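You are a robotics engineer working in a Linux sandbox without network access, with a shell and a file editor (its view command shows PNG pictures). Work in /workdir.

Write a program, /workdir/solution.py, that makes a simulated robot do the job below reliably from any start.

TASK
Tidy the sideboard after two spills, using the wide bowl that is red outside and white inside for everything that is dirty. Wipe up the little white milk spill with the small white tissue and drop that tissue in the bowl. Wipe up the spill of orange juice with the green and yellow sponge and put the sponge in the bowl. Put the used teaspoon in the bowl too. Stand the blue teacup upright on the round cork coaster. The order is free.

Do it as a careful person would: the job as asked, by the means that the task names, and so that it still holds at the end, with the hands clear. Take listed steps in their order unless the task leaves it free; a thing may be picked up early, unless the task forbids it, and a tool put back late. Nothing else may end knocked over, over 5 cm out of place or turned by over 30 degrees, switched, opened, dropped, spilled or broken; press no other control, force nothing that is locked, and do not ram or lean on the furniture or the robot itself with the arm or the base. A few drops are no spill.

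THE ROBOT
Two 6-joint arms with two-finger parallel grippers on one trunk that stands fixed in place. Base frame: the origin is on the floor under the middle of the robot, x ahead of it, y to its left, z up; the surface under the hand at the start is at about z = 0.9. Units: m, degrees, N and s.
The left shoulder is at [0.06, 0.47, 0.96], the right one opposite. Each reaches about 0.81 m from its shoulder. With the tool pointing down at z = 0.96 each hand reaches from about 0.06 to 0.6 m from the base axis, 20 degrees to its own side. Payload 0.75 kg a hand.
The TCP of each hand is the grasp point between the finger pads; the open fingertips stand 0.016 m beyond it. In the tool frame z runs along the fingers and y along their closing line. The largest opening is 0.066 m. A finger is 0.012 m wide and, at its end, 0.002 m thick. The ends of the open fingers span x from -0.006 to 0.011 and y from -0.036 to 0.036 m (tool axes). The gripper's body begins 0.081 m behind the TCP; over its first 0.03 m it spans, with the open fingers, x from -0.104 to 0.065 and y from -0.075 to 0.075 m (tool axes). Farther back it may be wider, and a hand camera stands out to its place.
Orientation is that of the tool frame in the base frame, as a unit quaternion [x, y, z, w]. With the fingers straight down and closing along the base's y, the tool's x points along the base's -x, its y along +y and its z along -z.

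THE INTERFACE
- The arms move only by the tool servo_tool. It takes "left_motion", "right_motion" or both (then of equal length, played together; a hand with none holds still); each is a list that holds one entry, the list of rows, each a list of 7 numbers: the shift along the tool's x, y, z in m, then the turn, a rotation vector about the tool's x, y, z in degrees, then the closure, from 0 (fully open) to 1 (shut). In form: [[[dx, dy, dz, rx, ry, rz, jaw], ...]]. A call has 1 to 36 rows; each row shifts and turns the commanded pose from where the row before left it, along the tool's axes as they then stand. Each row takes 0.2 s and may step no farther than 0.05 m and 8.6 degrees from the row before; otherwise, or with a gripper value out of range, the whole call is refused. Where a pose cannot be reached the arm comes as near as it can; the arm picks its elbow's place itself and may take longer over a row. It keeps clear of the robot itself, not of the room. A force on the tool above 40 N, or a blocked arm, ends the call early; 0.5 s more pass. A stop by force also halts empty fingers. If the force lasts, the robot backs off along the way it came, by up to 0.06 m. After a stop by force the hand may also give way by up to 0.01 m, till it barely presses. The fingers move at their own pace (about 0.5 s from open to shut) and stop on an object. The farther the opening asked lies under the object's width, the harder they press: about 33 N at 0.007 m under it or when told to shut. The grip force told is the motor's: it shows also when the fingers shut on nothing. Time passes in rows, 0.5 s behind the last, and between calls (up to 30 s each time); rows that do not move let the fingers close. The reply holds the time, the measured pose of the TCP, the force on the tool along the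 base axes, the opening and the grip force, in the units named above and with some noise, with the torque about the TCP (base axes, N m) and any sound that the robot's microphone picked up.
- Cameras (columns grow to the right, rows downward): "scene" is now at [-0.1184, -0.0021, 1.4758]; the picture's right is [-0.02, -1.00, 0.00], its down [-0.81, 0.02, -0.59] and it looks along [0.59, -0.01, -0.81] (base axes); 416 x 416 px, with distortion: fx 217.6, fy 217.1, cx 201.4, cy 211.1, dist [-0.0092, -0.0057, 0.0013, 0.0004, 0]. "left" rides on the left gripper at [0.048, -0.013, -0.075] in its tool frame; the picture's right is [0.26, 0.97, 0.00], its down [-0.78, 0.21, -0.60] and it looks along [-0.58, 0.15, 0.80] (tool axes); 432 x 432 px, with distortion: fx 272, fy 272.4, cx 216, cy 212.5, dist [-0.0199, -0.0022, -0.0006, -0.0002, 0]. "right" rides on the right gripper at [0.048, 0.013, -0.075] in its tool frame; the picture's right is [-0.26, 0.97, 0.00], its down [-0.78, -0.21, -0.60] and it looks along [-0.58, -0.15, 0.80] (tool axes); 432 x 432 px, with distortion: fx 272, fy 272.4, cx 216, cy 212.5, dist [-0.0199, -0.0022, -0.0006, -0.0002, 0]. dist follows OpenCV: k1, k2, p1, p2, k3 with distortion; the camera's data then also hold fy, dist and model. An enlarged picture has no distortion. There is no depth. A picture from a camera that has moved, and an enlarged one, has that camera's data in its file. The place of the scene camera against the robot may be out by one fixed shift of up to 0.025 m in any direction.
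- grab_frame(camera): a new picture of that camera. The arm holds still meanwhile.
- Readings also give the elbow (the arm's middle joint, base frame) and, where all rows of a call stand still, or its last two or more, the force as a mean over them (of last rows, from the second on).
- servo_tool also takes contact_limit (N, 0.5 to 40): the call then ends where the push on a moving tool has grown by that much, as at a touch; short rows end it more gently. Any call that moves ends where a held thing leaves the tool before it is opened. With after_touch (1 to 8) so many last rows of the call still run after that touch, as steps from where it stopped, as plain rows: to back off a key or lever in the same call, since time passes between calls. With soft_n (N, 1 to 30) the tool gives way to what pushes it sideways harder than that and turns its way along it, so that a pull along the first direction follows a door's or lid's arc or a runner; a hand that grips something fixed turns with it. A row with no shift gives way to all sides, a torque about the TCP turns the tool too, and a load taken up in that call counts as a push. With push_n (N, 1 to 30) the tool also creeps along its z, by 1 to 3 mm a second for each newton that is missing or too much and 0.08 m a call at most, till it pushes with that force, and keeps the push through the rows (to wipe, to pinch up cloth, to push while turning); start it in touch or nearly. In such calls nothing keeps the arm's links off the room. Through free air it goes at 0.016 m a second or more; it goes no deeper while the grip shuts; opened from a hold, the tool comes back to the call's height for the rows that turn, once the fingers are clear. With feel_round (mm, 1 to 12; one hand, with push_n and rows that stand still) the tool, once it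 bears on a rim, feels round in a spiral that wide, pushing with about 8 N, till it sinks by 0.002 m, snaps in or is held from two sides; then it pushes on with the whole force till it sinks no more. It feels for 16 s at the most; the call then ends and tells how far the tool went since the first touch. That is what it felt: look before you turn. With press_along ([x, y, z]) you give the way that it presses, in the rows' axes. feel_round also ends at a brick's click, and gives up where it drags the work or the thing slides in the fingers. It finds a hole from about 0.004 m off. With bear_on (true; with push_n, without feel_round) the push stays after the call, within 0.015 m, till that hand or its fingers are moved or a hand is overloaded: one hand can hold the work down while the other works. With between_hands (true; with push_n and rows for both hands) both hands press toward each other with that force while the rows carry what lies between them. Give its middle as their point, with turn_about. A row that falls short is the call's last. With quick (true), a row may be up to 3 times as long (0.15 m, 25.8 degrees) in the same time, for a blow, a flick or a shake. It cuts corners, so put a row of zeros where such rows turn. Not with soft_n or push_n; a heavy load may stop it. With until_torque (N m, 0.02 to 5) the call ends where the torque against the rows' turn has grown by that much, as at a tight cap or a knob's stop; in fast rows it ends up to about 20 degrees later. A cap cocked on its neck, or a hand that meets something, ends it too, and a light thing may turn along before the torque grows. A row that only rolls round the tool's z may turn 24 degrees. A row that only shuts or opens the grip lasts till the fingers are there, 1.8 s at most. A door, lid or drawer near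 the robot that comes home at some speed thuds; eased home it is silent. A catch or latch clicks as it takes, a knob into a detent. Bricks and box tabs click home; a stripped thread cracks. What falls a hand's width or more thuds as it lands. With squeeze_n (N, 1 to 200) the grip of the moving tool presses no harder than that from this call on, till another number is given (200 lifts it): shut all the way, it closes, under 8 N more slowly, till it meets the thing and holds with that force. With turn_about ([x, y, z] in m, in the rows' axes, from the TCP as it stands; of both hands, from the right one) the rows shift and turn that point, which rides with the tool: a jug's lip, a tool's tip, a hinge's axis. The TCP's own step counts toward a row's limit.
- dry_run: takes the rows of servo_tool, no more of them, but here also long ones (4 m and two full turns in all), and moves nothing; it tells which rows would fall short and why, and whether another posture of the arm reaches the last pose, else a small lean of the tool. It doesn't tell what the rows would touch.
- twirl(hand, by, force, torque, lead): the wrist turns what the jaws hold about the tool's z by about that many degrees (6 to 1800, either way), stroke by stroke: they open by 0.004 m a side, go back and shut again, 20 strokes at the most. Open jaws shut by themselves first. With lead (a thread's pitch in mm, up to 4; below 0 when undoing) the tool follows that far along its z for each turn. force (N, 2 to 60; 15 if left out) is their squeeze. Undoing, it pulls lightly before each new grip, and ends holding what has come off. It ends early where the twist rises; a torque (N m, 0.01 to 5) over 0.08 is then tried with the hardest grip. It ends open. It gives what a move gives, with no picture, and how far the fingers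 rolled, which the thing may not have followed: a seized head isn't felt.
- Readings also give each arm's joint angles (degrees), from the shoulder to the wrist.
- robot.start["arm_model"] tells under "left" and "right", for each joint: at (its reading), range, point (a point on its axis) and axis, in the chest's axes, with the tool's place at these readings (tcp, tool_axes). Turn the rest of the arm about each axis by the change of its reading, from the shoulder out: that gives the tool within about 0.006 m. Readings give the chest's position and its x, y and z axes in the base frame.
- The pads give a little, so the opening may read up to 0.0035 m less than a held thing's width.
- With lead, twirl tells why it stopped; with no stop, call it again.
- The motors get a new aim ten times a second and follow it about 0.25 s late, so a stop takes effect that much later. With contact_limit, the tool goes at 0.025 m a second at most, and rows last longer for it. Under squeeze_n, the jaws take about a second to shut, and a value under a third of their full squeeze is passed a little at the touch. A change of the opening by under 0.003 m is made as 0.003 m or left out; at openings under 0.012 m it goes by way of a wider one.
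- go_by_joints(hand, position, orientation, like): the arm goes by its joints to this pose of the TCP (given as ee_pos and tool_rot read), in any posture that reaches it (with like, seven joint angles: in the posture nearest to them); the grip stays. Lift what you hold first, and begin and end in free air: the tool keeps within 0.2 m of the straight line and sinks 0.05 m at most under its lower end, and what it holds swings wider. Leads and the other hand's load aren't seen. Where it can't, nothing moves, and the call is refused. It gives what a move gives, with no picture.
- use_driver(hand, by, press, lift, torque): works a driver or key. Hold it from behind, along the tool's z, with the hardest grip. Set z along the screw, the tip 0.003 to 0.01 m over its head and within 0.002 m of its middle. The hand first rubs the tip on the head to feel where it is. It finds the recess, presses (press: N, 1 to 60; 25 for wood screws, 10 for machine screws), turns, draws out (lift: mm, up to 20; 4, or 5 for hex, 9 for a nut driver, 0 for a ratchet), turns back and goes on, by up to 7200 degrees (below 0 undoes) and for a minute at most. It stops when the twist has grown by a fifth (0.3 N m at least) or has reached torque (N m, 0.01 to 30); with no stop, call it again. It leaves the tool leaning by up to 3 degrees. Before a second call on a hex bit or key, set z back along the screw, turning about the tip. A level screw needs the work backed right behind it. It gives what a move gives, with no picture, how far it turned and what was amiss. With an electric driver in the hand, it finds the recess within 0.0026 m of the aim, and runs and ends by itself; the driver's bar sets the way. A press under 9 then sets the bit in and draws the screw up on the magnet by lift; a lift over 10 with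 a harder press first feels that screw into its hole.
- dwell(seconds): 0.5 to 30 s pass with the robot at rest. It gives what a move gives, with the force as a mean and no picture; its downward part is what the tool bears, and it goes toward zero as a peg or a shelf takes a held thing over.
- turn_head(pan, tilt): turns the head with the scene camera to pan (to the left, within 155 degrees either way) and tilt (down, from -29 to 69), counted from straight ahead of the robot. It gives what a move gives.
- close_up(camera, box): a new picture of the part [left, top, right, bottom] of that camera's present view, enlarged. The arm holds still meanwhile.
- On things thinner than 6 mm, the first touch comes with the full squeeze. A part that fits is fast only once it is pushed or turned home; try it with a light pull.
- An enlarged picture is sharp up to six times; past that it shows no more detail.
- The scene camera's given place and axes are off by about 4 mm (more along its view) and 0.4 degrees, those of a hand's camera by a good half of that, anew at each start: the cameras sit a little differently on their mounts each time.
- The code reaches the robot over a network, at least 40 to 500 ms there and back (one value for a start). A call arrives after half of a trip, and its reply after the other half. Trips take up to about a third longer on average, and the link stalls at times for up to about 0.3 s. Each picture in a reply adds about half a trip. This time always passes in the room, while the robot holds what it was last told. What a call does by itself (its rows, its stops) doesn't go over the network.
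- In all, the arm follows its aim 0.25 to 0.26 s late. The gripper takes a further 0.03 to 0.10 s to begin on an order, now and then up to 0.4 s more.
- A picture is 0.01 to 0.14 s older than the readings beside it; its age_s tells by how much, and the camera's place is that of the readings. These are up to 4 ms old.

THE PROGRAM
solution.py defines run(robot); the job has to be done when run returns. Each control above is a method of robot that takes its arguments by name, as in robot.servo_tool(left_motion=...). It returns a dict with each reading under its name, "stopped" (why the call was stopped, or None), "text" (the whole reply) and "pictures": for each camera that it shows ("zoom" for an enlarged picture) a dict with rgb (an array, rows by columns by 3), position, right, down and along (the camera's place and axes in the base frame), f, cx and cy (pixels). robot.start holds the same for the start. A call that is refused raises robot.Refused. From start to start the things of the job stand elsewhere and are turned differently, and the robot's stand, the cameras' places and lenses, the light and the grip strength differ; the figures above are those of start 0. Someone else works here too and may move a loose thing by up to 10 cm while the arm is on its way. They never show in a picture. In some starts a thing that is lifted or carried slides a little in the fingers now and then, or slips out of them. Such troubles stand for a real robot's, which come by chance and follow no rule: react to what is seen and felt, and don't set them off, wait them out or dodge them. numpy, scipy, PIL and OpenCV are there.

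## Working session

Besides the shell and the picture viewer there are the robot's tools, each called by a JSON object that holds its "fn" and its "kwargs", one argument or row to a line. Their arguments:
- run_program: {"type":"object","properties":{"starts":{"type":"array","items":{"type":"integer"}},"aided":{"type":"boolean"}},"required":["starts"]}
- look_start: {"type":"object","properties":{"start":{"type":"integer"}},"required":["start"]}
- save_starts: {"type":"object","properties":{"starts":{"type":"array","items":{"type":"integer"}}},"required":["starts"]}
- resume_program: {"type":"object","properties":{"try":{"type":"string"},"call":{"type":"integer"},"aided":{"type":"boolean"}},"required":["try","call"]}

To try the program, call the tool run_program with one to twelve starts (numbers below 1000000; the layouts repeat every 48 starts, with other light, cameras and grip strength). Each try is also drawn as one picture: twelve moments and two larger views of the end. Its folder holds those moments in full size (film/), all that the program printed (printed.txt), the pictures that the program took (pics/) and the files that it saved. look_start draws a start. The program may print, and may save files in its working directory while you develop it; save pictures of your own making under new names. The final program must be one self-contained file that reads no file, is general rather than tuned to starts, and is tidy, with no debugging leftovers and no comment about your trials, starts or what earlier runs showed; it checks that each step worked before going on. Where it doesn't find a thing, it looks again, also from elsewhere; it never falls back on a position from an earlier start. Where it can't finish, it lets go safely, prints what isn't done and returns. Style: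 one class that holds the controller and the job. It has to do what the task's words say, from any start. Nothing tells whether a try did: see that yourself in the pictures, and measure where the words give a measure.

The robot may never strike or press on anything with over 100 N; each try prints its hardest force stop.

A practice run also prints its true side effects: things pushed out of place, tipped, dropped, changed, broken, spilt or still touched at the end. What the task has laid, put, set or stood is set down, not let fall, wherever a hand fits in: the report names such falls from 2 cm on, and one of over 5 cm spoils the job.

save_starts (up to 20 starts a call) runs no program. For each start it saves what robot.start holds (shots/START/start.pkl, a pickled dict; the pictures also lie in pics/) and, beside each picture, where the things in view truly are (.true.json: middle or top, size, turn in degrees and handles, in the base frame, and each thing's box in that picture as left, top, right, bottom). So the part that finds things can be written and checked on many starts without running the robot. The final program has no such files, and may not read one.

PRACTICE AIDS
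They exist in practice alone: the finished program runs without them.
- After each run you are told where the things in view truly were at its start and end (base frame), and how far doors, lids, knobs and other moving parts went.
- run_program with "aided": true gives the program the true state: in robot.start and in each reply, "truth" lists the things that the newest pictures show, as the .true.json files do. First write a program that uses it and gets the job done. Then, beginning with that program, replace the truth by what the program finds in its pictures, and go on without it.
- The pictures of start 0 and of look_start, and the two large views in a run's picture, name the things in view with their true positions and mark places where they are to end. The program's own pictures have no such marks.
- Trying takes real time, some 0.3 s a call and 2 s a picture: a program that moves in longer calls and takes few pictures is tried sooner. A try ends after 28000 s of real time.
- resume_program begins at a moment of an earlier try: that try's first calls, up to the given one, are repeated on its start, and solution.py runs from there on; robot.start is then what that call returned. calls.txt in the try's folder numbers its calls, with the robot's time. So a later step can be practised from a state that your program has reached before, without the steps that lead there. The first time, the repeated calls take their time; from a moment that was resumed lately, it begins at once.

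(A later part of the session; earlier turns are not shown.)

```bash
cd /workdir && cat src/f_job.py
```

```text
    # ------------------------------------------------------------------ taking and putting

    def grasp_strain(self, side, poses, opening, ignore, load=None):
        """The strain at each pose and on the way down to it, with a small price on leaning."""
        return (np.maximum(self.strain(side, poses, opening, load, ignore),
                           self.strain(side, self.shifted(poses, 0.045 * UP), opening, load, ignore))
                + 4 * (poses[:, 4:] ** 2).sum(1))

    def hover(self, side, pose, height):
        """A place over the pose, drawn back toward the shoulder as far as the reach needs."""
        back = -self.toward(self.bearing(side, pose))
        ways = np.array([self.shifted(pose, height * UP + k * back) for k in (0, 0.02, 0.04, 0.07)])
        return ways[(self.strain(side, ways, SPAN / 2, self.load[side]) + np.arange(4)).argmin()]

    @staticmethod
    def easiest(name, options):
        """Of the ways to handle a thing, the one whose stages strain least."""
        best = min(options, key=lambda option: sum(option.costs) + max(option.costs))
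        if max(best.costs) > TOO_TIGHT:
            raise RuntimeError("the %s is out of reach" % name)
        return best

    def reach_for(self, name, plan):
        """Goes just over a thing by the grasp that plan gives, and plans anew if the thing has moved."""
        before = NOWHERE
        for _ in range(4):
            self.locate(name)
            grasp = self.easiest(name, plan())
            self.use(grasp.side, SPAN)
            self.travel(grasp.side, self.hover(grasp.side, grasp.pose, 0.11))
            self.survey()
            self.note_shapes(self.compare(grasp.side), {name} & set(SHAPES))
            grasp = self.easiest(name, plan())
            self.handled.add(name)
            self.use(grasp.side, grasp.opening)
            self.travel(grasp.side, self.shifted(grasp.pose, 0.05 * UP), (name,))
            if self.in_place(name, self.hand_view(grasp.side)) or self.apart(self.things[name], before) < 0.01:
                return grasp
            before = self.things[name]
            self.lift(grasp.side, 0.06)
            self.overview()
        raise RuntimeError("the %s doesn't stay in place" % name)

    def load_of(self, name, pose, balls):
        """A thing taken at this pose; the balls cover it, in the base frame."""
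        balls = np.array(balls, float)
        balls[:, :3] = self.frame(pose).inv().apply(balls[:, :3] - pose[:3])
        return SimpleNamespace(name=name, balls=balls, pose=pose)

    def check_hold(self, side, name):
        if self.state[side + "_opening"] <= (SPONGE_OPENING if name == "sponge" else HELD_OPENING):
            raise RuntimeError("the jaws have no firm hold of the %s" % name)

    def take(self, side, name, squeeze, balls):
        """Shuts the jaws on a thing and lifts it."""
        self.grip(side, 1.0, squeeze_n=squeeze)
        self.grip(side, 1.0)
        self.check_hold(side, name)
        self.load[side] = self.load_of(name, self.pose(side), balls)
        self.binned.discard(name)
        del self.things[name]
        self.lift(side, 0.05)

    def unload(self, side):
        """Notes that the hand is empty, and whether its load has gone into the bowl."""
        load, self.load[side] = self.load[side], None
        if load and self.apart(self.pose(side), self.things["bowl"]) < 0.075:
            self.binned.add(load.name)

    def let_go(self, side, opening, away=None):
        """Opens the jaws, draws them away by a shift in the tool frame and leaves upward."""
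        self.unload(side)
        self.grip(side, 1 - opening / SPAN, squeeze_n=200)
        if away is not None:
            self.lead[side][2] = 0.008
            self.line(side, self.shifted(self.pose(side), self.frame(self.pose(side)).apply(away)), 0.008)
        self.lift(side, 0.09)

    def bowl_moved(self, side):
        """Looks at the bowl again, and tells how far it is from where it was."""
        before = self.things["bowl"]
        self.survey()
        if "bowl" not in self.seen:
            self.note_shapes(self.hand_view(side), ["bowl"])
        return self.apart(self.things["bowl"], before)

    def into_bowl(self, side, plan, height, release):
        """Releases the load in the bowl at the pose that plan gives, until the hand is empty.

        The release may tell that it sees the load still cling; the shut jaws feel for it.
        """
        load = self.load[side]
        self.check_hold(side, load.name)
        for _ in range(7):
            pose, cost = plan()
            if cost > TOO_TIGHT:
                raise RuntimeError("the bowl is out of reach")
            self.travel(side, self.hover(side, pose, height))
            if self.bowl_moved(side) > 0.008:
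                continue
            self.line(side, self.shifted(pose, 0.5 * height * UP))
            self.descend(side, pose)
            if self.bowl_moved(side) > 0.02:
                self.lift(side, height)
                continue
            clings = release()
            self.grip(side, 1.0)
            if not (clings or self.holds(side)):
                self.binned.add(load.name)
                return
            self.load[side] = load if self.holds(side) else None
            self.binned.discard(load.name)
        raise RuntimeError("the %s couldn't be left in the bowl" % load.name)

    # ------------------------------------------------------------------ the spoon

    def spoon_into_bowl(self, side, end, lean):
        """The best pose to lay the spoon head down in the bowl; end is 1 with its head forward."""
        headings, rolls, slopes = self.grid(range(0, 360, 15), range(-45, 46, 15), (28, 20, 10, 0))
        back = end * (SPOON_GRIP + 0.06 * np.sin(slopes))[:, None] * self.toward(headings)
        heights = TABLE + 0.082 - 0.015 * slopes / slopes.max()
        poses = np.c_[self.things["bowl"][:2] - back[:, :2], heights, headings, rolls, lean - end * slopes]
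        cost = self.grasp_strain(side, poses, 0.02, ()) + 25 * (slopes.max() - slopes) + 15 * rolls ** 2
        return poses[cost.argmin()], cost.min()

    def spoon_grasps(self):
        """The jaws take the handle where it widens; if they stand askew, they turn it straight as they shut.

        A rolled hand aims a little beyond the handle and nearer the neck, which stands higher.
        """
        x, y, yaw = self.things["spoon"]
        skews, rolls = self.grid(range(-36, 37, 9), range(-42, 43, 6))
        tips = ([x, y, TABLE] - np.outer(SPOON_GRIP - 0.016 * np.abs(rolls), self.toward(yaw))
                + np.outer(0.022 * np.abs(np.sin(rolls)), UP))
        for side, end, lean in product(SHOULDER, (1, -1), np.arange(-20, 51, 10) * DEG):
            angles = np.c_[yaw + (end < 0) * np.pi + skews, rolls, np.full_like(skews, lean)]
            beyond = 0.01 * rolls[:, None] * self.toward(angles[:, 0] + np.pi / 2)
            poses = self.placing([0.0025, 0, FINGERTIP], tips + beyond + 0.008 * abs(np.sin(lean)) * UP, angles)
            cost = self.grasp_strain(side, poses, 0.05, ("spoon",)) + 25 * skews ** 2 + 12 * np.abs(rolls)
            best = cost.argmin()
            yield SimpleNamespace(side=side, end=end, opening=0.042 + 0.02 * abs(skews[best]), pose=poses[best],
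                                  costs=[cost[best], self.spoon_into_bowl(side, end, lean)[1]])

    def clear_spoon(self):
        self.locate("bowl")
        grasp = self.reach_for("spoon", self.spoon_grasps)
        side, along = grasp.side, self.toward(grasp.pose[3])
        self.touch(side, grasp.pose)
        low = self.pose(side)
        if grasp.pose[4]:
            for opening in np.linspace(grasp.opening, 0.012, 4)[1:]:
                self.jaw[side] = 1 - opening / SPAN
                rise = (grasp.opening - opening) / 2 * abs(np.sin(grasp.pose[4]))
                self.follow(side, [self.shifted(low, -(0.012 + rise) * UP)])
        middle = np.r_[low[:2], TABLE + 0.008] + grasp.end * SPOON_GRIP * along
        self.take(side, "spoon", 200, [[*middle + k * along, 0.014] for k in (-0.06, -0.03, 0.03, 0.06)])
        self.into_bowl(side, lambda: self.spoon_into_bowl(side, grasp.end, grasp.pose[5]), 0.11,
                       lambda: self.let_go(side, 0.022, (0, 0, -0.025)))

    # ------------------------------------------------------------------ wiping

    def lanes(self, points, heading, pitch, run_out):
        """The corners of a zigzag over the points, with its strokes along the heading."""
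        axes = np.array([self.toward(heading)[:2], self.toward(heading + np.pi / 2)[:2]])
        low, high = (points @ axes.T).min(0), (points @ axes.T).max(0)
        count = int((high[1] - low[1]) / pitch) + 1
        offsets = (low[1] + high[1]) / 2 + pitch * (np.arange(count) - (count - 1) / 2)
        ends = [low[0] - run_out, high[0] + run_out]
        return np.array([[end, offset] for k, offset in enumerate(offsets) for end in ends[::(-1) ** k]]) @ axes

    def strokes(self, side, points, pad, angles, load, ignore, pitch, run_out):
        """The easiest zigzag of the pad, a point of the tool, over the points; and its strain."""
        best = None
        for heading in self.bearing(side, points.mean(0)) + np.array([90, 0, 45, 135]) * DEG:
            corners = self.lanes(points, heading, pitch, run_out)
            poses = np.array([self.placing(pad, np.r_[corner, TABLE], angles) for corner in corners])
            cost = self.grasp_strain(side, poses.reshape(-1, 6), 0.005, ignore, load).reshape(len(corners), -1).max(0)
            cost += 40 * angles[:, 1] ** 2
            if best is None or cost.min() < best[1] - 2:
                best = poses[:, cost.argmin()], cost.min()
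        return best

    def residue(self, name):
        """The places near a spill where the head camera still sees its colour."""
        spill, view = self.spills[name], self.scene
        rgb = cv2.GaussianBlur(self.chart(view, view.rgb, TABLE), (0, 0), 0.8)
        ground = cv2.medianBlur(np.uint8(np.clip(rgb, 0, 255)), 81).astype(np.float32)
        tint = spill.colour - ground
        share = ((rgb - ground) * tint).sum(2) / ((tint ** 2).sum(2) + 1)
        off = np.linalg.norm(rgb - ground - share[..., None] * tint, axis=2) / (np.linalg.norm(tint, axis=2) + 1)
        points = self.places((share > 0.5) & (off < 0.25) & self.open_table(view) & ~spill.glare)
        return points[np.linalg.norm(points - spill.middle, axis=1) < 0.08]

    def wipe(self, side, name, plan, touch):
        """Wipes a spill with what the hand holds, harder each round, until none of it is left.

        With touch the strokes keep to the height where the hand felt the top; else to the planned one.
        """
        points = self.spills[name].points
        for depth in (0.002, 0.005, 0.008, 0.008):
            poses, cost = plan(points)
            if cost > TOO_TIGHT:
                raise RuntimeError("the %s is out of reach" % name)
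            self.travel(side, self.shifted(poses[0], 0.05 * UP))
            self.descend(side, poses[0], feel=0.012 * touch)
            poses[:, 2] = (self.pose(side)[2] if touch else poses[0, 2] + 0.002) - depth
            try:
                for pose in [*poses[1:], *poses[-2::-1]]:
                    self.line(side, pose, 0.01)
                    self.settle(side, pose, (0, 0, 1 - touch), 1)
            except RuntimeError:
                if not self.load[side]:
                    raise
            self.lift(side, 0.06)
            self.step_aside(side, self.spills[name].middle)
            self.survey()
            points = self.residue(name)
            if len(points) * CELL ** 2 < 2e-5:
                self.wiped.add(name)
                return
        raise RuntimeError("some %s is left" % name)

    def step_aside(self, side, place):
        """Moves the hand low and not far, to where the head camera sees the place."""
        now = self.pose(side)
        poses = np.array([self.shifted(now, far * self.toward(way) + rise * UP) for far, way, rise
                          in product((0.13, 0.17), np.arange(0, 360, 20) * DEG, (0, 0.04, 0.09))])
        centres, radii = self.balls(side, poses, 0.01, self.load[side])
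        sight = self.camera_pose(self.scene)[0] - np.r_[place, TABLE]
        aside = np.linalg.norm(np.cross(centres - np.r_[place, TABLE], sight / np.linalg.norm(sight)), axis=2)
        cost = (self.strain(side, poses, 0.01, self.load[side], margin=0.03) + 60 * (poses[:, 2] - now[2])
                + 1000 * np.maximum(0.085 - (aside - radii).min(1), 0)
                + 600 * np.maximum(self.front + 0.09 - poses[:, 0], 0))
        self.travel(side, poses[cost.argmin()])

    # ------------------------------------------------------------------ the tissue and the milk

    def tissue_strokes(self, side, points):
        middle = points.mean(0)
        headings = self.bearing(side, middle) + np.arange(-105, 106, 15) * DEG
        angles = self.leaning_out(side, middle, headings, np.arange(0, 56, 5) * DEG)
        return self.strokes(side, points, [0, 0, FINGERTIP + 0.002], angles, None, ("tissue",), 0.016, 0.02)

    def tissue_into_bowl(self, side, tried=()):
        """The best pose to drop the tissue, with the jaws level and turned away from the poses tried."""
        bowl = np.r_[self.things["bowl"][:2], TABLE + 0.075]
        angles = self.leaning_out(side, bowl, np.arange(0, 360, 20) * DEG, np.arange(0, 61, 5) * DEG)
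        poses = np.concatenate([self.placing([0, 0, FINGERTIP + 0.01], bowl + rise * UP, angles)
                                for rise in (0, 0.015, 0.03)])
        cost = self.grasp_strain(side, poses, SPAN, ()) + np.abs(self.wrap(poses[:, 3] - self.bearing(side, bowl)))
        cost += 100 * (poses[:, 2] - poses[:, 2].min()) + 10 * poses[:, 4] ** 2
        best = (cost + sum(10 * np.maximum(np.cos(poses[:, 3] - pose[3]), 0) for pose in tried)).argmin()
        return poses[best], cost[best]

    def tissue_grasps(self):
        angles = self.grid(range(0, 360, 15), [0], range(0, 46, 5)).T
        poses = self.placing([0, 0, FINGERTIP], np.r_[self.things["tissue"][:2], TABLE], angles)
        poses[:, 2] += 0.007 * np.sin(poses[:, 5])
        for side in SHOULDER:
            cost = (self.grasp_strain(side, poses, 0.05, ("tissue",))
                    + np.abs(self.wrap(poses[:, 3] - self.bearing(side, poses))))
            costs = [cost.min(), self.tissue_into_bowl(side)[1]]
            if "milk" not in self.wiped:
                costs.append(self.tissue_strokes(side, self.spills["milk"].points)[1])
            yield SimpleNamespace(side=side, opening=0.05, pose=poses[cost.argmin()], costs=costs)

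    def drop_tissue(self, side, tried):
        """Claps the jaws to shed the tissue, and tells whether the hand camera sees it cling to a fingertip."""
        tried.append(self.pose(side))
        self.unload(side)
        self.grip(side, 0.0, squeeze_n=200)
        self.call("servo_tool", **{side + "_motion": [[[0] * 6 + [jaw] for jaw in (1, 1, 1, 0, 0, 0) * 2]]})
        before = self.hand_view(side)
        self.lift(side, 0.09)
        return self.clinging(before, self.hand_view(side)) > 250

    def clear_milk(self):
        self.locate("bowl", "milk")
        grasp = self.reach_for("tissue", self.tissue_grasps)
        side = grasp.side
        self.touch(side, grasp.pose)
        self.line(side, self.shifted(self.pose(side), -0.012 * UP))
        self.take(side, "tissue", 200, [[*self.things["tissue"][:2], TABLE - 0.01, 0.04]])
        if "milk" not in self.wiped:
            self.wipe(side, "milk", lambda points: self.tissue_strokes(side, points), touch=True)
        tried = []
        self.into_bowl(side, lambda: self.tissue_into_bowl(side, tried), 0.1, lambda: self.drop_tissue(side, tried))

    # ------------------------------------------------------------------ the sponge and the juice

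    def sponge_balls(self):
        return [[*self.things["sponge"][:2], TABLE + 0.016, 0.045]]

    def sponge_strokes(self, side, points, load, end):
        """The sponge dips at its free end, so that it meets the top before the fingers do."""
        angles = self.grid(range(0, 360, 15), [0], [load.pose[5] / DEG - 15 * end]).T
        pad = load.balls[0, :3] + self.frame(load.pose).inv().apply(-0.0125 * UP)
        return self.strokes(side, points, pad, angles, load, ("sponge",), 0.035, 0.015)

    def sponge_into_bowl(self, side, load, end):
        headings, rolls, dips = self.grid(range(0, 360, 15), range(-45, 46, 15), range(-30, 46, 15))
        angles = np.c_[headings, rolls, load.pose[5] - end * dips]
        poses = self.placing(load.balls[0, :3], np.r_[self.things["bowl"][:2], TABLE + 0.064], angles)
        poses = np.concatenate([self.shifted(poses, rise * UP) for rise in (0, 0.008, 0.016)])
        clear = self.shifted(poses, self.frame(poses).apply(SPONGE_SLIDE * [end, 1, 1]))
        cost = (self.grasp_strain(side, poses, SPAN, ()) + 0.25 * self.strain(side, clear, SPAN)
                + np.tile(20 * ((dips - 15 * DEG) ** 2 + rolls ** 2), 3) + np.repeat([0, 4, 12], len(dips)))
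        return poses[cost.argmin()], cost.min()

    def corner_grasp(self, side, end, lean, long, short):
        """The sponge is as wide as the jaws, so they slide over a corner and pinch that.

        They do so not quite open, which leaves them room to let go of it again.
        """
        x, y, yaw = self.things["sponge"]
        long, short = long * self.toward(yaw), short * self.toward(yaw + np.pi / 2)
        out = (long + short) / np.sqrt(2)
        corner = np.array([x, y, TABLE + 0.007 + 0.007 * np.sin(lean)]) + 0.048 * long + 0.0325 * short
        pose = np.r_[corner - 0.003 * out + FINGERTIP * np.cos(lean) * UP,
                     np.arctan2(out[1], out[0]) + (end > 0) * np.pi, 0, lean]
        inside = self.shifted(pose, -0.029 * out)
        wet = min((np.linalg.norm(spill.points - pose[:2], axis=1).min()
                   for name, spill in self.spills.items() if name not in self.wiped), default=1)
        cost = (self.grasp_strain(side, np.array([pose, inside]), SPAN, ("sponge",)).max() + 20 * lean + 2 * (end < 0)
                + 150 * max(0.05 - wet, 0) + 300 * max(self.front + 0.04 - pose[0], 0))
        return SimpleNamespace(side=side, end=end, opening=0.059, pose=pose, inside=inside, costs=[cost])

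    def sponge_grasps(self):
        for side, end, lean in product(SHOULDER, (1, -1), np.arange(0, 41, 10) * DEG):
            corners = (self.corner_grasp(side, end, lean, *corner) for corner in product((1, -1), repeat=2))
            grasp = min(corners, key=lambda option: option.costs)
            if grasp.costs[0] < TOO_TIGHT:
                load = self.load_of("sponge", grasp.inside, self.sponge_balls())
                grasp.costs.append(self.sponge_into_bowl(side, load, end)[1])
                if "juice" not in self.wiped:
                    grasp.costs.append(self.sponge_strokes(side, self.spills["juice"].points, load, end)[1])
            yield grasp

    def clear_juice(self):
        self.locate("bowl", "juice")
        grasp = self.reach_for("sponge", self.sponge_grasps)
        side = grasp.side
        self.touch(side, self.shifted(grasp.pose, -0.007 * UP))
        self.line(side, self.shifted(grasp.pose, 0.035 * UP))
        self.descend(side, grasp.pose)
        self.line(side, grasp.inside, 0.006)
        self.settle(side, grasp.inside)
        self.take(side, "sponge", 200, self.sponge_balls())
        load = self.load[side]
        if "juice" not in self.wiped:
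            self.wipe(side, "juice", lambda points: self.sponge_strokes(side, points, load, grasp.end), touch=False)
        self.into_bowl(side, lambda: self.sponge_into_bowl(side, load, grasp.end), 0.09,
                       lambda: self.let_go(side, SPAN, SPONGE_SLIDE * [grasp.end, 1, 1]))

    # ------------------------------------------------------------------ the cup

    def rim_poses(self, grip, place, ignore, load=None):
        """Poses that pinch the rim of a cup at this place, all round it, and the strain of each.

        A grip is the arm, the side of the tool that the cup is on (1 is left), and the lean.
        """
        side, hand, lean = grip
        points = place + 0.05 * UP - hand * 0.04 * self.toward(COMPASS + np.pi / 2)
        poses = np.c_[points, COMPASS, np.tile([hand * 8 * DEG, lean], (len(COMPASS), 1))]
        turned = np.abs(self.wrap(COMPASS - self.bearing(side, place)))
        return poses, self.grasp_strain(side, poses, 0.04, ignore, load) + 10 * lean ** 2 + turned

    def cup_balls(self, place, turn=0.0):
        handles = [[*place + 0.045 * UP + 0.057 * self.toward(handle + turn), 0.014] for handle in self.handles]
        return np.array([[*place + 0.035 * UP, 0.04], *handles])

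    def cup_crowding(self, place, turn):
        balls = self.cup_balls(place, turn)
        gaps = np.array(list(self.gaps(balls[:, :3], balls[:, 3], ("cup", "handle", "coaster"))))
        return (np.maximum(0.015 - gaps[:, 1:], 0) / 0.003).max(initial=0) ** 2

    def cup_place(self):
        return np.r_[self.things["cup"][:2], TABLE + 0.006 * self.on_coaster(self.things["cup"])]

    def cup_grasps(self):
        """The grasps that bring the cup to the coaster, or to a free spot for the other arm."""
        grips = list(product(SHOULDER, (1, -1), np.arange(0, 51, 10) * DEG))
        coaster, away = np.r_[self.things["coaster"][:2], TABLE + 0.006], ("cup", "handle", "coaster")
        picks = {grip: self.rim_poses(grip, self.cup_place(), ("cup", "coaster")) for grip in grips}
        puts = {grip: self.rim_poses(grip, coaster, away)[1] for grip in grips}
        crowding = circulant([self.cup_crowding(coaster, turn) for turn in COMPASS])

        def way(grip, onward, relay=None, rest=()):
            poses, costs = picks[grip]
            best = (costs + onward).argmin()
            return SimpleNamespace(side=grip[0], grip=grip, opening=0.04, pose=poses[best], relay=relay,
                                   costs=[costs[best], onward[best], *rest])

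        ways = [way(grip, (crowding + puts[grip][:, None]).min(0)) for grip in grips]
        firsts = [grip for grip in grips if picks[grip][1].min() < TOO_TIGHT]
        seconds = [grip for grip in grips if puts[grip].min() < TOO_TIGHT]
        if seconds and min(sum(direct.costs) for direct in ways) > self.relay_price:
            for x, y in product(np.arange(self.front + 0.09, self.back - 0.09, 0.04), np.arange(-0.2, 0.21, 0.04)):
                spot = np.array([x, y, TABLE])
                if min(gap.min() for gap in self.gaps(spot + [[0, 0, 0.01], [0, 0, 0.055]], 0.045, away[:2])) > 0.02:
                    there = {grip: self.rim_poses(grip, spot, away)[1].min() for grip in set(firsts + seconds)}
                    rest = min(([there[grip], puts[grip].min(), self.relay_price] for grip in seconds), key=sum)
                    ways += [way(grip, np.full(len(COMPASS), there[grip]), spot, rest) for grip in firsts]
        return ways

    def onward_strain(self, place, turn):
        """The strain of bringing the cup on to the coaster once it stands at this place, turned by so much."""
        later = copy(self)
        later.things, later.handles = dict(self.things, cup=place), [handle + turn for handle in self.handles]
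        later.relay_price = np.inf
        return min(sum(way.costs) for way in later.cup_grasps())

    def cup_put(self, grasp, place):
        """The best pose to set the cup down; at a stop on its way, so that the other arm gets past its handle."""
        poses, cost = self.rim_poses(grasp.grip, place, ("coaster",))
        turns = COMPASS - grasp.pose[3]
        cost += [self.cup_crowding(place, turn) for turn in turns]
        if cost.min() > 1.5 * TOO_TIGHT:
            raise RuntimeError("the coaster is out of reach")
        if grasp.relay is None:
            return poses[cost.argmin()]
        self.relay_price *= 2
        return poses[min(cost.argsort()[:14], key=lambda k: cost[k] + self.onward_strain(place, turns[k]))]

    def move_cup(self):
        """Takes the cup by its rim and stands it on the coaster, or on the way to it."""
        self.locate("coaster")
        grasp = self.reach_for("cup", self.cup_grasps)
        side = grasp.side
        self.descend(side, grasp.pose)
        self.take(side, "cup", 25, self.cup_balls(self.cup_place()))
        for _ in range(4):
            place = np.r_[self.things["coaster"][:2], TABLE + 0.006] if grasp.relay is None else grasp.relay
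            pose = self.cup_put(grasp, place)
            self.travel(side, self.shifted(pose, 0.04 * UP), ("coaster",))
            self.survey()
            if grasp.relay is not None or self.on_coaster(place, 0.008):
                break
            self.step_aside(side, self.things["coaster"][:2])
            self.survey()
        self.descend(side, pose, feel=0.02)
        self.things["cup"], self.handles = place * [1, 1, 0], []
        self.let_go(side, 0.04)

    # ------------------------------------------------------------------ the job

    def finished(self, name):
        """Whether the last overview shows this thing's part of the job as done."""
        if name == "cup":
            return name in self.seen and self.on_coaster(self.things[name], 0.015)
        if name == "sponge":
            if "juice" not in self.wiped:
                return False
            colours = self.scene.masks["green"] | self.scene.masks["yellow"]
            points = self.places(self.chart(self.scene, colours, SHAPES["bowl"][1]) > 0.5)
            return (np.linalg.norm(points - self.things["bowl"][:2], axis=1) < 0.086).sum() * CELL ** 2 > 0.002
        return name in self.binned and name not in self.seen and (name == "spoon" or "milk" in self.wiped)

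    def recover(self):
        """Sets down what a hand still holds, where it was taken if it gets there, and lifts the hands clear."""
        for side in SHOULDER:
            load = self.load[side]
            if load:
                with suppress(RuntimeError):
                    self.lift(side, 0.04)
                    self.travel(side, self.shifted(load.pose, 0.05 * UP), ("coaster",))
            if self.load[side]:
                self.descend(side, self.shifted(self.pose(side), (load.pose[2] - self.pose(side)[2]) * UP), feel=0.01)
            if self.pose(side)[2] < TABLE + 0.13:
                self.let_go(side, max(SPAN * (1 - self.jaw[side]), 0.04))

    def attempt(self, name, step):
        """Tries a step, gets out of any trouble that it runs into, and looks at what came of it."""
        self.troubles[name] = "it didn't end as it should"
        for actions in ([step, self.recover, self.recover], [self.overview, self.recover]):
            for action in actions:
                try:
                    action()
                    break
                except (RuntimeError, self.robot.Refused) as trouble:
                    self.troubles[name] = trouble

    def run(self):
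        steps = {"spoon": self.clear_spoon, "tissue": self.clear_milk, "sponge": self.clear_juice, "cup": self.move_cup}
        self.attempt("survey", self.prepare)
        for _, name, _ in product(range(3), steps, range(3)):
            if not self.finished(name):
                self.attempt(name, steps[name])
        for name in {"milk", "juice"} - self.wiped:
            print("Not done: the %s is not wiped up." % name)
        for name in steps:
            if not self.finished(name):
                print("Not done: the %s is not in its place, as %s." % (name, self.troubles.get(name, "it was moved")))


def run(robot):
    SideboardJob(robot).run()
```

```bash
cd /workdir && cat src/c_vision.py src/d_things.py
```

```text
    # ------------------------------------------------------------------ pictures

    def view_of(self, picture, camera):
        """A picture without distortion and colour cast, with its camera and what the arms hide."""
        lens = np.array([[picture["f"], 0, picture["cx"]],
                         [0, picture.get("fy", picture["f"]), picture["cy"]], [0, 0, 1]])
        rgb = picture["rgb"]
        if "dist" in picture:
            rgb = cv2.undistort(rgb, lens, np.array(picture["dist"], float))
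        rgb = rgb.astype(np.float32)
        smooth = cv2.GaussianBlur(rgb, (0, 0), 1.5)
        high, low = smooth.max(2), smooth.min(2)
        whites = smooth[(high > 150) & (high < 250) & (low > 0.62 * high)]
        if len(whites) > self.whites.get(camera, (2000,))[0]:
            self.whites[camera] = len(whites), np.median(whites / whites.mean(1, keepdims=True), 0)
        view = SimpleNamespace(
            camera=camera, lens=lens, rgb=rgb * np.float32(WHITE / self.whites.get(camera, (0, WHITE))[1]),
            place=np.array(picture["position"], float),
            axes=np.array([picture["right"], picture["down"], picture["along"]], float).T)
        view.pivot, view.basis = view.place, np.eye(6)
        if camera != "scene":
            view.pivot, turn = self.reading(camera)
            view.basis = self.error_basis(camera, view.pivot, turn)
        view.hidden = self.hidden_by_arms(view)
        view.masks = self.colour_masks(view)
        return view

    def hidden_by_arms(self, view):
        hidden = np.zeros(view.rgb.shape[:2], np.uint8)
        place, axes = self.camera_pose(view)
        for side in SHOULDER:
            centres, radii = self.balls(side, self.pose(side), self.state[side + "_opening"])
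            margin = 0.003 if side == view.camera else 0.015
            for centre, radius in zip(centres[0], radii + margin):
                if (centre - place) @ axes[:, 2] > 1.2 * radius:
                    sight = (centre - place) / np.linalg.norm(centre - place)
                    across = np.cross(sight, axes[:, 1])
                    across /= np.linalg.norm(across)
                    ring = self.circle([0, 0], 1.1 * radius, 0)[:, :2] @ [across, np.cross(sight, across)]
                    ring = centre + ring
                    if ((ring - place) @ axes[:, 2]).min() > 0.003:
                        cv2.fillConvexPoly(hidden, self.project(view, ring).astype(np.int32), 1)
        return hidden > 0

    @staticmethod
    def colour_masks(view):
        smooth = cv2.GaussianBlur(view.rgb, (0, 0), 0.8)
        red, green, blue = cv2.split(smooth)
        high, low = smooth.max(2), smooth.min(2)
        return {"white": (low > 0.65 * high) & (high > 125),
                "pale": (low > 0.65 * high) & (high > 90),
                "grey": (low > 0.65 * high) & (high > 50),
                "green": (green > 1.25 * red + 3) & (green > 1.15 * blue),
                "yellow": (red > 80) & (green > 0.8 * red) & (green < 1.1 * red) & (blue < 0.6 * green),
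                "orange": (red > 105) & (red > 1.15 * green) & (blue < 0.75 * red) & (blue > 0.25 * red),
                "blue": (blue > 1.5 * red + 12) & (green > 1.3 * red) & (blue > 1.25 * green),
                "near blue": cv2.dilate(np.uint8((blue > 1.12 * red + 4) & (blue > 45)), np.ones((9, 9))) > 0,
                "purple": (blue > 1.6 * green + 4) & (red > 0.95 * green),
                "brown": red > 1.35 * blue + 2,
                "board": red > 3 * blue}

    def camera_pose(self, view, error=None):
        """Where the camera truly was: its given pose, turned about the pivot and shifted."""
        if error is None:
            error = view.basis @ self.errors[view.camera]
        turn = Rotation.from_rotvec(error[:3]).as_matrix()
        return view.pivot + turn @ (view.place - view.pivot) + error[3:], turn @ view.axes

    def project(self, view, points):
        place, axes = self.camera_pose(view)
        pixels = (np.atleast_2d(points) - place) @ axes @ view.lens.T
        return pixels[:, :2] / np.maximum(pixels[:, 2:], 1e-3)

    def ground(self, view, pixels, height, error=None):
        """Where the rays through these pixels meet the level at that height."""
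        place, axes = self.camera_pose(view, error)
        rays = np.c_[pixels, np.ones(len(pixels))] @ np.linalg.inv(view.lens).T @ axes.T
        return place[:2] + rays[:, :2] * (height - place[2]) / np.minimum(rays[:, 2:], -1e-3)

    def chart(self, view, image, height):
        """The image as seen from straight above, rows along x and columns along y."""
        place, axes = self.camera_pose(view)
        cells = np.array([[0, CELL, CHART_ORIGIN[0] - place[0]],
                          [CELL, 0, CHART_ORIGIN[1] - place[1]], [0, 0, height - place[2]]])
        warp = view.lens @ axes.T @ cells
        chart = cv2.warpPerspective(image.astype(np.float32), warp, CHART_SIZE[::-1],
                                    flags=cv2.INTER_LINEAR | cv2.WARP_INVERSE_MAP)
        rows, columns = np.ogrid[:CHART_SIZE[0], :CHART_SIZE[1]]
        chart[warp[2, 0] * columns + warp[2, 1] * rows + warp[2, 2] < 0.02] = 0
        return chart

    @staticmethod
    def sample(chart, points):
        cells = (np.asarray(points)[..., :2] - CHART_ORIGIN) / CELL
        return ndimage.map_coordinates(chart, np.moveaxis(cells, -1, 0), order=1, mode="nearest")

    @staticmethod
    def places(mask):
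        return CHART_ORIGIN + CELL * np.argwhere(mask)

    @staticmethod
    def circle(centre, radius, height):
        angles = np.linspace(0, 2 * np.pi, 24, endpoint=False)
        return np.c_[centre[0] + radius * np.cos(angles), centre[1] + radius * np.sin(angles),
                     np.full(24, height)]

    def outline(self, name, grow):
        """Points round the top of a known thing, grown by that much."""
        _, top, length, width, corner = SHAPES[name]
        x, y, yaw = self.things[name]
        ring = self.circle([0, 0], corner + grow, 0)[:, :2]
        ring += np.sign(ring) * [length - corner, width - corner]
        return ring @ [self.toward(yaw), self.toward(yaw + np.pi / 2)] + [x, y, top]

    def silhouette(self, view, name, grow):
        """The pixels that a known thing, grown by that much, covers."""
        covered = np.zeros(view.rgb.shape[:2], np.uint8)
        if name in self.things:
            ring, foot = self.outline(name, grow), {"bowl": 0.45, "cup": 0.75}.get(name, 1)
            points = np.r_[ring, (ring - ring.mean(0)) * foot + [*self.things[name][:2], TABLE]]
            place, axes = self.camera_pose(view)
            points = points[(points - place) @ axes[:, 2] > 0.02]
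            if len(points):
                cv2.fillConvexPoly(covered, cv2.convexHull(self.project(view, points).astype(np.int32)), 1)
        return covered > 0

    # ------------------------------------------------------------------ things with a known outline

    @staticmethod
    def outlines(view, mask):
        """For each blob: its edge to a fraction of a pixel, points just inside, and its contour."""
        mask = cv2.morphologyEx(mask.astype(np.uint8), cv2.MORPH_OPEN, np.ones((3, 3), np.uint8))
        for contour in cv2.findContours(mask, cv2.RETR_EXTERNAL, cv2.CHAIN_APPROX_NONE)[0]:
            if cv2.contourArea(contour) < 150:
                continue
            edge = ndimage.gaussian_filter1d(contour[:, 0].astype(float), 2.5, axis=0, mode="wrap")
            along = np.roll(edge, -1, 0) - np.roll(edge, 1, 0)
            out = np.c_[-along[:, 1], along[:, 0]] / (np.linalg.norm(along, axis=1)[:, None] + 1e-9)
            across = edge[:, None] + out[:, None] * np.arange(-4, 4.1, 0.5)[:, None]
            colours = cv2.remap(view.rgb, across.astype(np.float32), None, cv2.INTER_LINEAR,
                                borderMode=cv2.BORDER_REPLICATE)
            outer = colours[:, -2:].mean(1)
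            contrast = colours[:, :2].mean(1) - outer
            inside = np.einsum("nkc,nc->nk", colours - outer[:, None], contrast)
            inside = np.clip(inside / ((contrast ** 2).sum(1)[:, None] + 1e-6), 0, 1)
            edge = edge + out * (0.5 * inside.sum(1) - 4.25)[:, None]
            columns, rows = contour[:, 0].T
            seen = ((np.minimum(rows, columns) > 4) & (rows < mask.shape[0] - 5)
                    & (columns < mask.shape[1] - 5) & (np.linalg.norm(contrast, axis=1) > 15))
            seen &= ~(view.hidden[rows, columns] & (np.ptp(outer, axis=1) < 0.25 * outer.max(1)))
            chosen = np.flatnonzero(seen)[::1 + seen.sum() // 120]
            if len(chosen) > 15:
                yield edge[chosen], (edge - 2 * out)[chosen], contour

    @staticmethod
    def beyond(name, spots, points):
        """How far each point lies outside the thing's outline, for each spot (x, y, yaw) of it."""
        _, _, length, width, corner = SHAPES[name]
        spots = np.asarray(spots)[..., None, :]
        dx, dy = points[:, 0] - spots[..., 0], points[:, 1] - spots[..., 1]
        cos, sin = np.cos(spots[..., 2]), np.sin(spots[..., 2])
        u = np.abs(dx * cos + dy * sin) - (length - corner)
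        v = np.abs(dy * cos - dx * sin) - (width - corner)
        return np.hypot(np.maximum(u, 0), np.maximum(v, 0)) + np.minimum(np.maximum(u, v), 0) - corner

    def fit_outline(self, name, edge, inner):
        """The spot where the outline fits most edge points, and which points those are."""
        _, _, length, width, _ = SHAPES[name]
        low, high = edge.min(0) - width / 2, edge.max(0) + width / 2
        yaws = np.arange(0, np.pi, 10 * DEG) if length > width else [0.0]
        spots = np.stack(np.meshgrid(np.arange(low[0], high[0], 0.006), np.arange(low[1], high[1], 0.006),
                                     yaws), -1).reshape(-1, 3)
        gaps = self.beyond(name, spots, edge)
        facing = self.beyond(name, spots, inner) < gaps
        best = (np.maximum(1 - (gaps / 0.009) ** 2, 0) * facing).sum(1).argmax()
        fits = facing[best] & (np.abs(gaps[best]) < 0.012)

        def misfit(guess):
            return np.r_[self.beyond(name, guess[:3], edge[fits]) - guess[3], guess[3] * 0.5]

        guess = least_squares(misfit, np.r_[spots[best], 0], loss="cauchy", f_scale=0.002, max_nfev=20,
                              bounds=([-9, -9, -9, -0.005], [9, 9, 9, 0.005])).x
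        return guess[:3], fits & (np.abs(self.beyond(name, guess[:3], edge) - guess[3]) < 0.004)

    def sight(self, view, name, colour=None):
        """The best match of the bowl, cup, coaster or sponge in a view, or None."""
        usual, height, length, _, _ = SHAPES[name]
        mask, best = view.masks[colour or usual], None
        if name == "coaster":
            mask = mask & ~self.silhouette(view, "bowl", -0.002)
        for pixels, inner, contour in self.outlines(view, mask):
            edge = self.ground(view, pixels, height)
            near = (edge[:, 0] > self.front - 0.08) & (edge[:, 0] < self.back + 0.04) & (np.abs(edge[:, 1]) < 0.9)
            if near.sum() < 15 or not length < np.ptp(edge[near], axis=0).max() < 0.5:
                continue
            pixels, edge = pixels[near], edge[near]
            spot, fits = self.fit_outline(name, edge, self.ground(view, inner[near], height))
            around = np.arctan2(*(edge[fits] - spot[:2]).T) % (2 * np.pi)
            cover = len(set((around / (15 * DEG)).astype(int))) / 24
            if (best is None or cover > best.cover) and self.looks_like(view, name, spot, cover, contour, pixels[fits]):
                best = SimpleNamespace(name=name, view=view, spot=spot, pixels=pixels[fits], cover=cover)
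        return best

    def looks_like(self, view, name, spot, cover, contour, pixels):
        if name == "coaster":
            blob = cv2.drawContours(np.zeros(view.hidden.shape, np.uint8), [contour], 0, 1, -1)
            core = cv2.erode(blob, np.ones((7, 7), np.uint8)) > 0
            grey = view.rgb[..., 1]
            speckle = np.abs(cv2.GaussianBlur(grey, (0, 0), 0.7) - cv2.medianBlur(grey, 5))[core]
            return cover > 0.25 and core.sum() > 30 and (cover > 0.8 or speckle.mean() > 0.012 * grey[core].mean())
        if name == "cup":
            blue = self.places(self.chart(view, view.masks["blue"], SHAPES[name][1]) > 0.5)
            edged = ndimage.map_coordinates(view.masks["near blue"], pixels.T[::-1], order=0)
            return cover > 0.55 and edged.mean() > 0.35 and (np.linalg.norm(blue - spot[:2], axis=1) < 0.08).sum() > 8
        return cover > (0.3 if name == "bowl" else 0.55)

    # ------------------------------------------------------------------ calibration

    def calibrate(self):
        """Fits the errors of the head camera and the arms so that all these outlines agree.

        Each sighting has a mark: those with the same mark show the same thing at the same spot.
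        """
        sightings = self.sightings
        views = list({id(s.view): s.view for s in sightings}.values())
        marks = {s.mark: s.spot for s in sightings[::-1]}
        spread = {"scene": np.repeat([0.5 * DEG, 0.012], 3), "left": ARM_SPREAD, "right": ARM_SPREAD}
        start = dict(self.errors, **{str(id(v)): np.zeros(6) for v in views if v.camera != "scene"}, **marks)
        spread.update({key: VIEW_SPREAD for key in start if key.isdigit()})
        for key in product(self.errors, SHAPES):
            start[key], spread[key] = np.zeros(1), np.full(1, OUTLINE_SPREAD)
        ends = np.cumsum([len(v) for v in start.values()])
        slot = {key: np.arange(end - len(start[key]), end) for key, end in zip(start, ends)}
        values = np.concatenate(list(start.values()))
        prior = np.concatenate([spread.get(key, np.full(3, np.inf)) for key in start]) ** -2.0
        for scale in (0.01, 0.005, 0.002, 0.001, 0.001, 0.001):
            matrix, gradient = np.diag(prior + 1.0), prior * values
            for s in sightings:
                chain = np.zeros((10, len(values)))
                chain[:6, slot[s.view.camera]] = s.view.basis
                if s.view.camera != "scene":
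                    chain[:6, slot[str(id(s.view))]] = np.eye(6)
                chain[6:, np.r_[slot[s.mark], slot[s.view.camera, s.name]]] = np.eye(4)
                height = SHAPES[s.name][1]
                gaps = np.array([self.beyond(s.name, v[6:9], self.ground(s.view, s.pixels, height, v[:6])) - v[9]
                                 for v in chain @ values + np.r_[np.zeros((1, 10)), 1e-5 * np.eye(10)]])
                slopes = ((gaps[1:] - gaps[0]) / 1e-5).T @ chain
                weights = 10 * s.cover / len(s.pixels) / (scale ** 2 + gaps[0] ** 2)
                matrix += slopes.T @ (weights[:, None] * slopes)
                gradient += slopes.T @ (weights * gaps[0])
            values = values - np.linalg.solve(matrix, gradient)
        self.errors = {camera: values[slot[camera]] for camera in self.errors}
        for s in sightings:
            s.spot = values[slot[s.mark]]

    # ------------------------------------------------------------------ the sideboard and the other things

    def map_room(self, view):
        """Finds the sideboard's edges and charts the distance to all that stands tall on it."""
        xs, ys = (CHART_ORIGIN[k] + CELL * np.arange(CHART_SIZE[k]) for k in (0, 1))
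        middle = np.abs(ys) < 0.35
        seen = self.chart(view, ~view.hidden, TABLE)[:, middle].sum(1)
        brown = self.chart(view, view.masks["brown"] & ~view.hidden, TABLE)[:, middle].sum(1)
        self.front = xs[np.argmin(np.cumsum(brown - 0.5 * seen))]
        self.back = self.front + TABLE_DEPTH
        cloth = ndimage.binary_opening(self.chart(view, view.masks["purple"], TABLE + 0.03) > 0.5, iterations=4)
        tall = cloth & (xs > self.front + 0.1)[:, None] | (xs > self.back)[:, None]
        self.tall = CELL * (ndimage.distance_transform_edt(~tall) - ndimage.distance_transform_edt(tall))
        self.jugs = self.find_jugs(view)

    def find_jugs(self, view):
        """Steel jugs show as grey bands before the brown backboard, and end where they stand."""
        eye = self.camera_pose(view)[0][:2]
        angles = np.arange(-60, 60, 0.25) * DEG
        rays = np.c_[np.cos(angles), np.sin(angles)]
        board = eye + ((self.back - eye[0]) / rays[:, 0] * np.linspace(1.04, 1.2, 9)[:, None])[..., None] * rays
        steel = ~(view.masks["board"] | view.masks["purple"] | view.hidden) & (view.rgb.max(2) > 8)
        columns, rows = self.project(view, np.c_[board.reshape(-1, 2), np.full(board.size // 2, TABLE)]).T
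        band = ndimage.map_coordinates(steel, [rows, columns], order=0).reshape(9, -1).mean(0) > 0.5
        shine = self.chart(view, view.rgb[..., 2], TABLE)
        jugs = []
        for (run,) in ndimage.find_objects(ndimage.label(ndimage.binary_closing(band, iterations=4))[0]):
            bearing = angles[run].mean()
            if np.ptp(angles[run]) > 3.5 * DEG:
                ranges = np.arange(self.front + 0.1 - eye[0], self.back - eye[0], 0.003) / np.cos(bearing)
                fan = rays[np.abs(angles - bearing) < 2 * DEG]
                profile = np.log(self.sample(shine, eye + ranges[:, None, None] * fan).mean(1) + 8)
                foot = ranges[ndimage.gaussian_filter1d(profile, 3, order=1).argmax()]
                jugs.append(eye + (foot + JUG_RADIUS) * self.toward(bearing)[:2])
        return jugs

    def open_table(self, view):
        """The chart of where the view shows the sideboard's top, or something flat on it."""
        covered = view.hidden | view.masks["blue"] | view.masks["purple"]
        for name in SHAPES:
            covered = covered | self.silhouette(view, name, 0.008 if name in ("bowl", "cup") else 0.005)
        inside = ndimage.binary_erosion(ndimage.binary_fill_holes(view.rgb.max(2) > 0), iterations=3)
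        shown = self.chart(view, ~covered & inside, TABLE) > 0.99
        shown[:int((self.front + 0.03 - CHART_ORIGIN[0]) / CELL)] = False
        shown &= (self.tall > 0.01) & (np.abs(CHART_ORIGIN[1] + CELL * np.arange(CHART_SIZE[1])) < 0.7)
        eye = self.camera_pose(view)[0][:2]
        for jug in self.jugs:
            ends = (np.array([jug, jug + 2 * (jug - eye)]) - CHART_ORIGIN)[:, ::-1] / CELL
            shown &= cv2.line(np.ones(CHART_SIZE, np.uint8), *ends.astype(int), 0, int(0.19 / CELL)) > 0
        return shown

    def patches(self, view, colour, shown):
        """Flat patches of a colour, the largest first, with how crisp their edges are."""
        mask = ndimage.binary_opening((self.chart(view, view.masks[colour], TABLE) > 0.5) & shown, iterations=2)
        rgb = self.chart(view, view.rgb, TABLE)
        light = rgb.mean(2)
        labels = ndimage.label(mask)[0]
        found = []
        for label in np.flatnonzero(np.bincount(labels.ravel()) * CELL ** 2 > 2e-4)[1:]:
            blob = np.uint8(labels == label)
            depth = cv2.distanceTransform(blob, cv2.DIST_L2, 5) * CELL
            around = cv2.distanceTransform(1 - blob, cv2.DIST_L2, 5) * CELL
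            rim = (around > 0.002) & (around < 0.006)
            if (rim & shown).any():
                found.append(SimpleNamespace(
                    points=self.places(blob), distance=around, area=blob.sum() * CELL ** 2, radius=depth.max(),
                    middle=self.places(depth > 0.7 * depth.max()).mean(0), whole=shown[rim].mean(),
                    colour=np.median(rgb[blob > 0], 0),
                    glare=ndimage.binary_dilation(mask & (around > 0.01), iterations=4),
                    crisp=1 - np.median(light[rim & shown]) / np.median(light[blob > 0]),
                    mottle=light[depth > 0.45 * depth.max()].std() / light[blob > 0].mean()))
        return sorted(found, key=lambda patch: -patch.area)

    def find_spoon(self, view, shown, match):
        """The spoon is a glinting oval with a thin, long handle that slopes down from its neck."""
        rgb = cv2.GaussianBlur(self.chart(view, view.rgb, TABLE + 0.008), (0, 0), 0.7)
        shown = ndimage.binary_erosion(shown, iterations=2)
        rgb = rgb[tuple(ndimage.distance_transform_edt(~shown, return_distances=False, return_indices=True))]
        ground, beside = (np.float32(cv2.medianBlur(np.uint8(np.clip(rgb, 0, 255)), size)) for size in (31, 15))
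        glint = np.maximum(rgb - ground, 0)[..., 2] + 0.7 * np.maximum(ground - rgb, 0)[..., 0]
        glint = np.minimum(glint / (0.35 * ground.mean(2) + 12), 1) * shown
        ovals = cv2.GaussianBlur(glint, (0, 0), 6) - 1.3 * cv2.GaussianBlur(glint, (0, 0), 20)
        streaks = np.minimum(2 * np.abs(np.log((rgb + 10) / (beside + 10))).max(2), 1) * shown
        streaks = cv2.GaussianBlur(streaks, (0, 0), 1)
        peaks = (ovals == cv2.dilate(ovals, np.ones((15, 15)))) & (ovals > 0.05)
        heads = self.places(peaks)[np.argsort(-ovals[peaks])][:12]
        heads = (heads[:, None] + np.array(list(product(np.arange(-3, 4) * 0.003, repeat=2)))).reshape(-1, 2)
        angles = np.arange(0, 2 * np.pi, 2 * DEG)
        along = self.toward(angles)[:, :2]
        eye = self.camera_pose(view)[0]
        slant = ((heads - eye[:2]) / (eye[2] - TABLE))[:, None, None] * np.linspace(0.004, -0.006, 20)[:, None]
        line = heads[:, None, None] + along[:, None] * np.linspace(0.03, 0.11, 20)[:, None] + slant
        aside = (along[:, ::-1] * [-0.012, 0.012])[:, None]
        flanks = np.maximum(self.sample(streaks, line + aside), self.sample(streaks, line - aside))
        ridge = np.minimum(self.sample(streaks, line) - flanks, 0.5).mean(2)
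        scores = np.sqrt(np.maximum(ridge, 0) * np.maximum(self.sample(ovals, heads), 0)[:, None])
        if scores.max(initial=0) < match:
            return None
        head, angle = np.unravel_index(scores.argmax(), scores.shape)
        return SimpleNamespace(middle=heads[head] + 0.048 * along[angle], yaw=angles[angle] - np.pi)

    def clinging(self, first, second):
        """How many pixels of fine detail near the fingertips keep their place in two views of a moving hand."""
        before, after = (cv2.GaussianBlur(light, (0, 0), 1.2) - cv2.GaussianBlur(light, (0, 0), 2.5)
                         for light in (np.log(view.rgb.mean(2) + 15) for view in (first, second)))
        pose = self.pose(second.camera)
        tips = self.project(second, pose[:3] + self.frame(pose).apply([[0, y, FINGERTIP] for y in (-0.03, 0.03)]))
        near = cv2.line(np.zeros(after.shape, np.uint8), *tips.astype(int), 1, 170) > 0
        near &= ndimage.binary_erosion(~second.hidden & (second.rgb.max(2) > 0), iterations=5)
        return np.sign(before * after)[near & (np.minimum(abs(before), abs(after)) > 0.015)].sum()

    def spoon_edges(self, view, spots):
        """For each spot of the spoon, how well edges in a close view follow its outline, and how much of it shows."""
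        ways, angles = np.linspace(*SPOON_HANDLE[[0, -1], 0], 15), np.linspace(-150, 150, 20) * DEG
        widths, heights = (np.interp(ways, SPOON_HANDLE[:, 0], SPOON_HANDLE[:, k]) for k in (1, 2))
        cos, sin = np.cos(angles), np.sin(angles)
        outline = np.r_[ways + 1j * widths, ways - 1j * widths, 0.0475 + 0.0225 * cos + 0.0143j * sin]
        outward = np.r_[np.repeat([1j, -1j], 15), np.exp(1j * np.arctan2(0.0225 * sin, 0.0143 * cos))]
        heights = np.tile(TABLE + np.r_[heights, heights, np.full(20, 0.01)], len(spots))
        light = cv2.GaussianBlur(np.log(view.rgb + 15), (0, 0), 0.8)
        slopes = cv2.Sobel(light, -1, 1, 0) + 1j * cv2.Sobel(light, -1, 0, 1)
        clear = ndimage.binary_erosion(view.rgb.max(2) > 0, iterations=3) & ~view.hidden
        grain = clear * (slopes ** 2).sum(2) / ((np.abs(slopes) ** 2).sum(2) + 0.06)

        def pixels(offset):
            points = (spots[:, :1] + 1j * spots[:, 1:2] + np.exp(1j * spots[:, 2:]) * (outline + offset)).ravel()
            return self.project(view, np.c_[points.real, points.imag, heights]).T[::-1].reshape(2, len(spots), -1)

        on, beside, ahead = pixels(0), pixels(0.007 * outward), pixels(0.001j * outward)
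        across = -np.exp(-2j * np.arctan2(*(ahead - on)))
        edge, clutter = ((ndimage.map_coordinates(grain, at, order=1) * across).real for at in (on, beside))
        shown = ndimage.map_coordinates(clear, on, order=0)
        edge = (edge - np.maximum(clutter, 0)) * shown
        handle, head = (edge[:, part].sum(1) / (shown[:, part].sum(1) + 1) for part in (np.s_[:30], np.s_[30:]))
        return np.minimum(handle, head), np.minimum(shown[:, :30].mean(1), shown[:, 30:].mean(1))

    def find_handle(self, view):
        """The direction of the cup's handle, if blue shows beside its body; else None."""
        centre = self.things["cup"][:2]
        blue = view.masks["blue"] & ~self.silhouette(view, "cup", 0.008)
        offsets = self.places(self.chart(view, blue, TABLE + 0.047) > 0.5) - centre
        offsets = offsets[np.linalg.norm(offsets, axis=1) < 0.085]
        return np.arctan2(*offsets.mean(0)[::-1]) if len(offsets) > 8 else None
```

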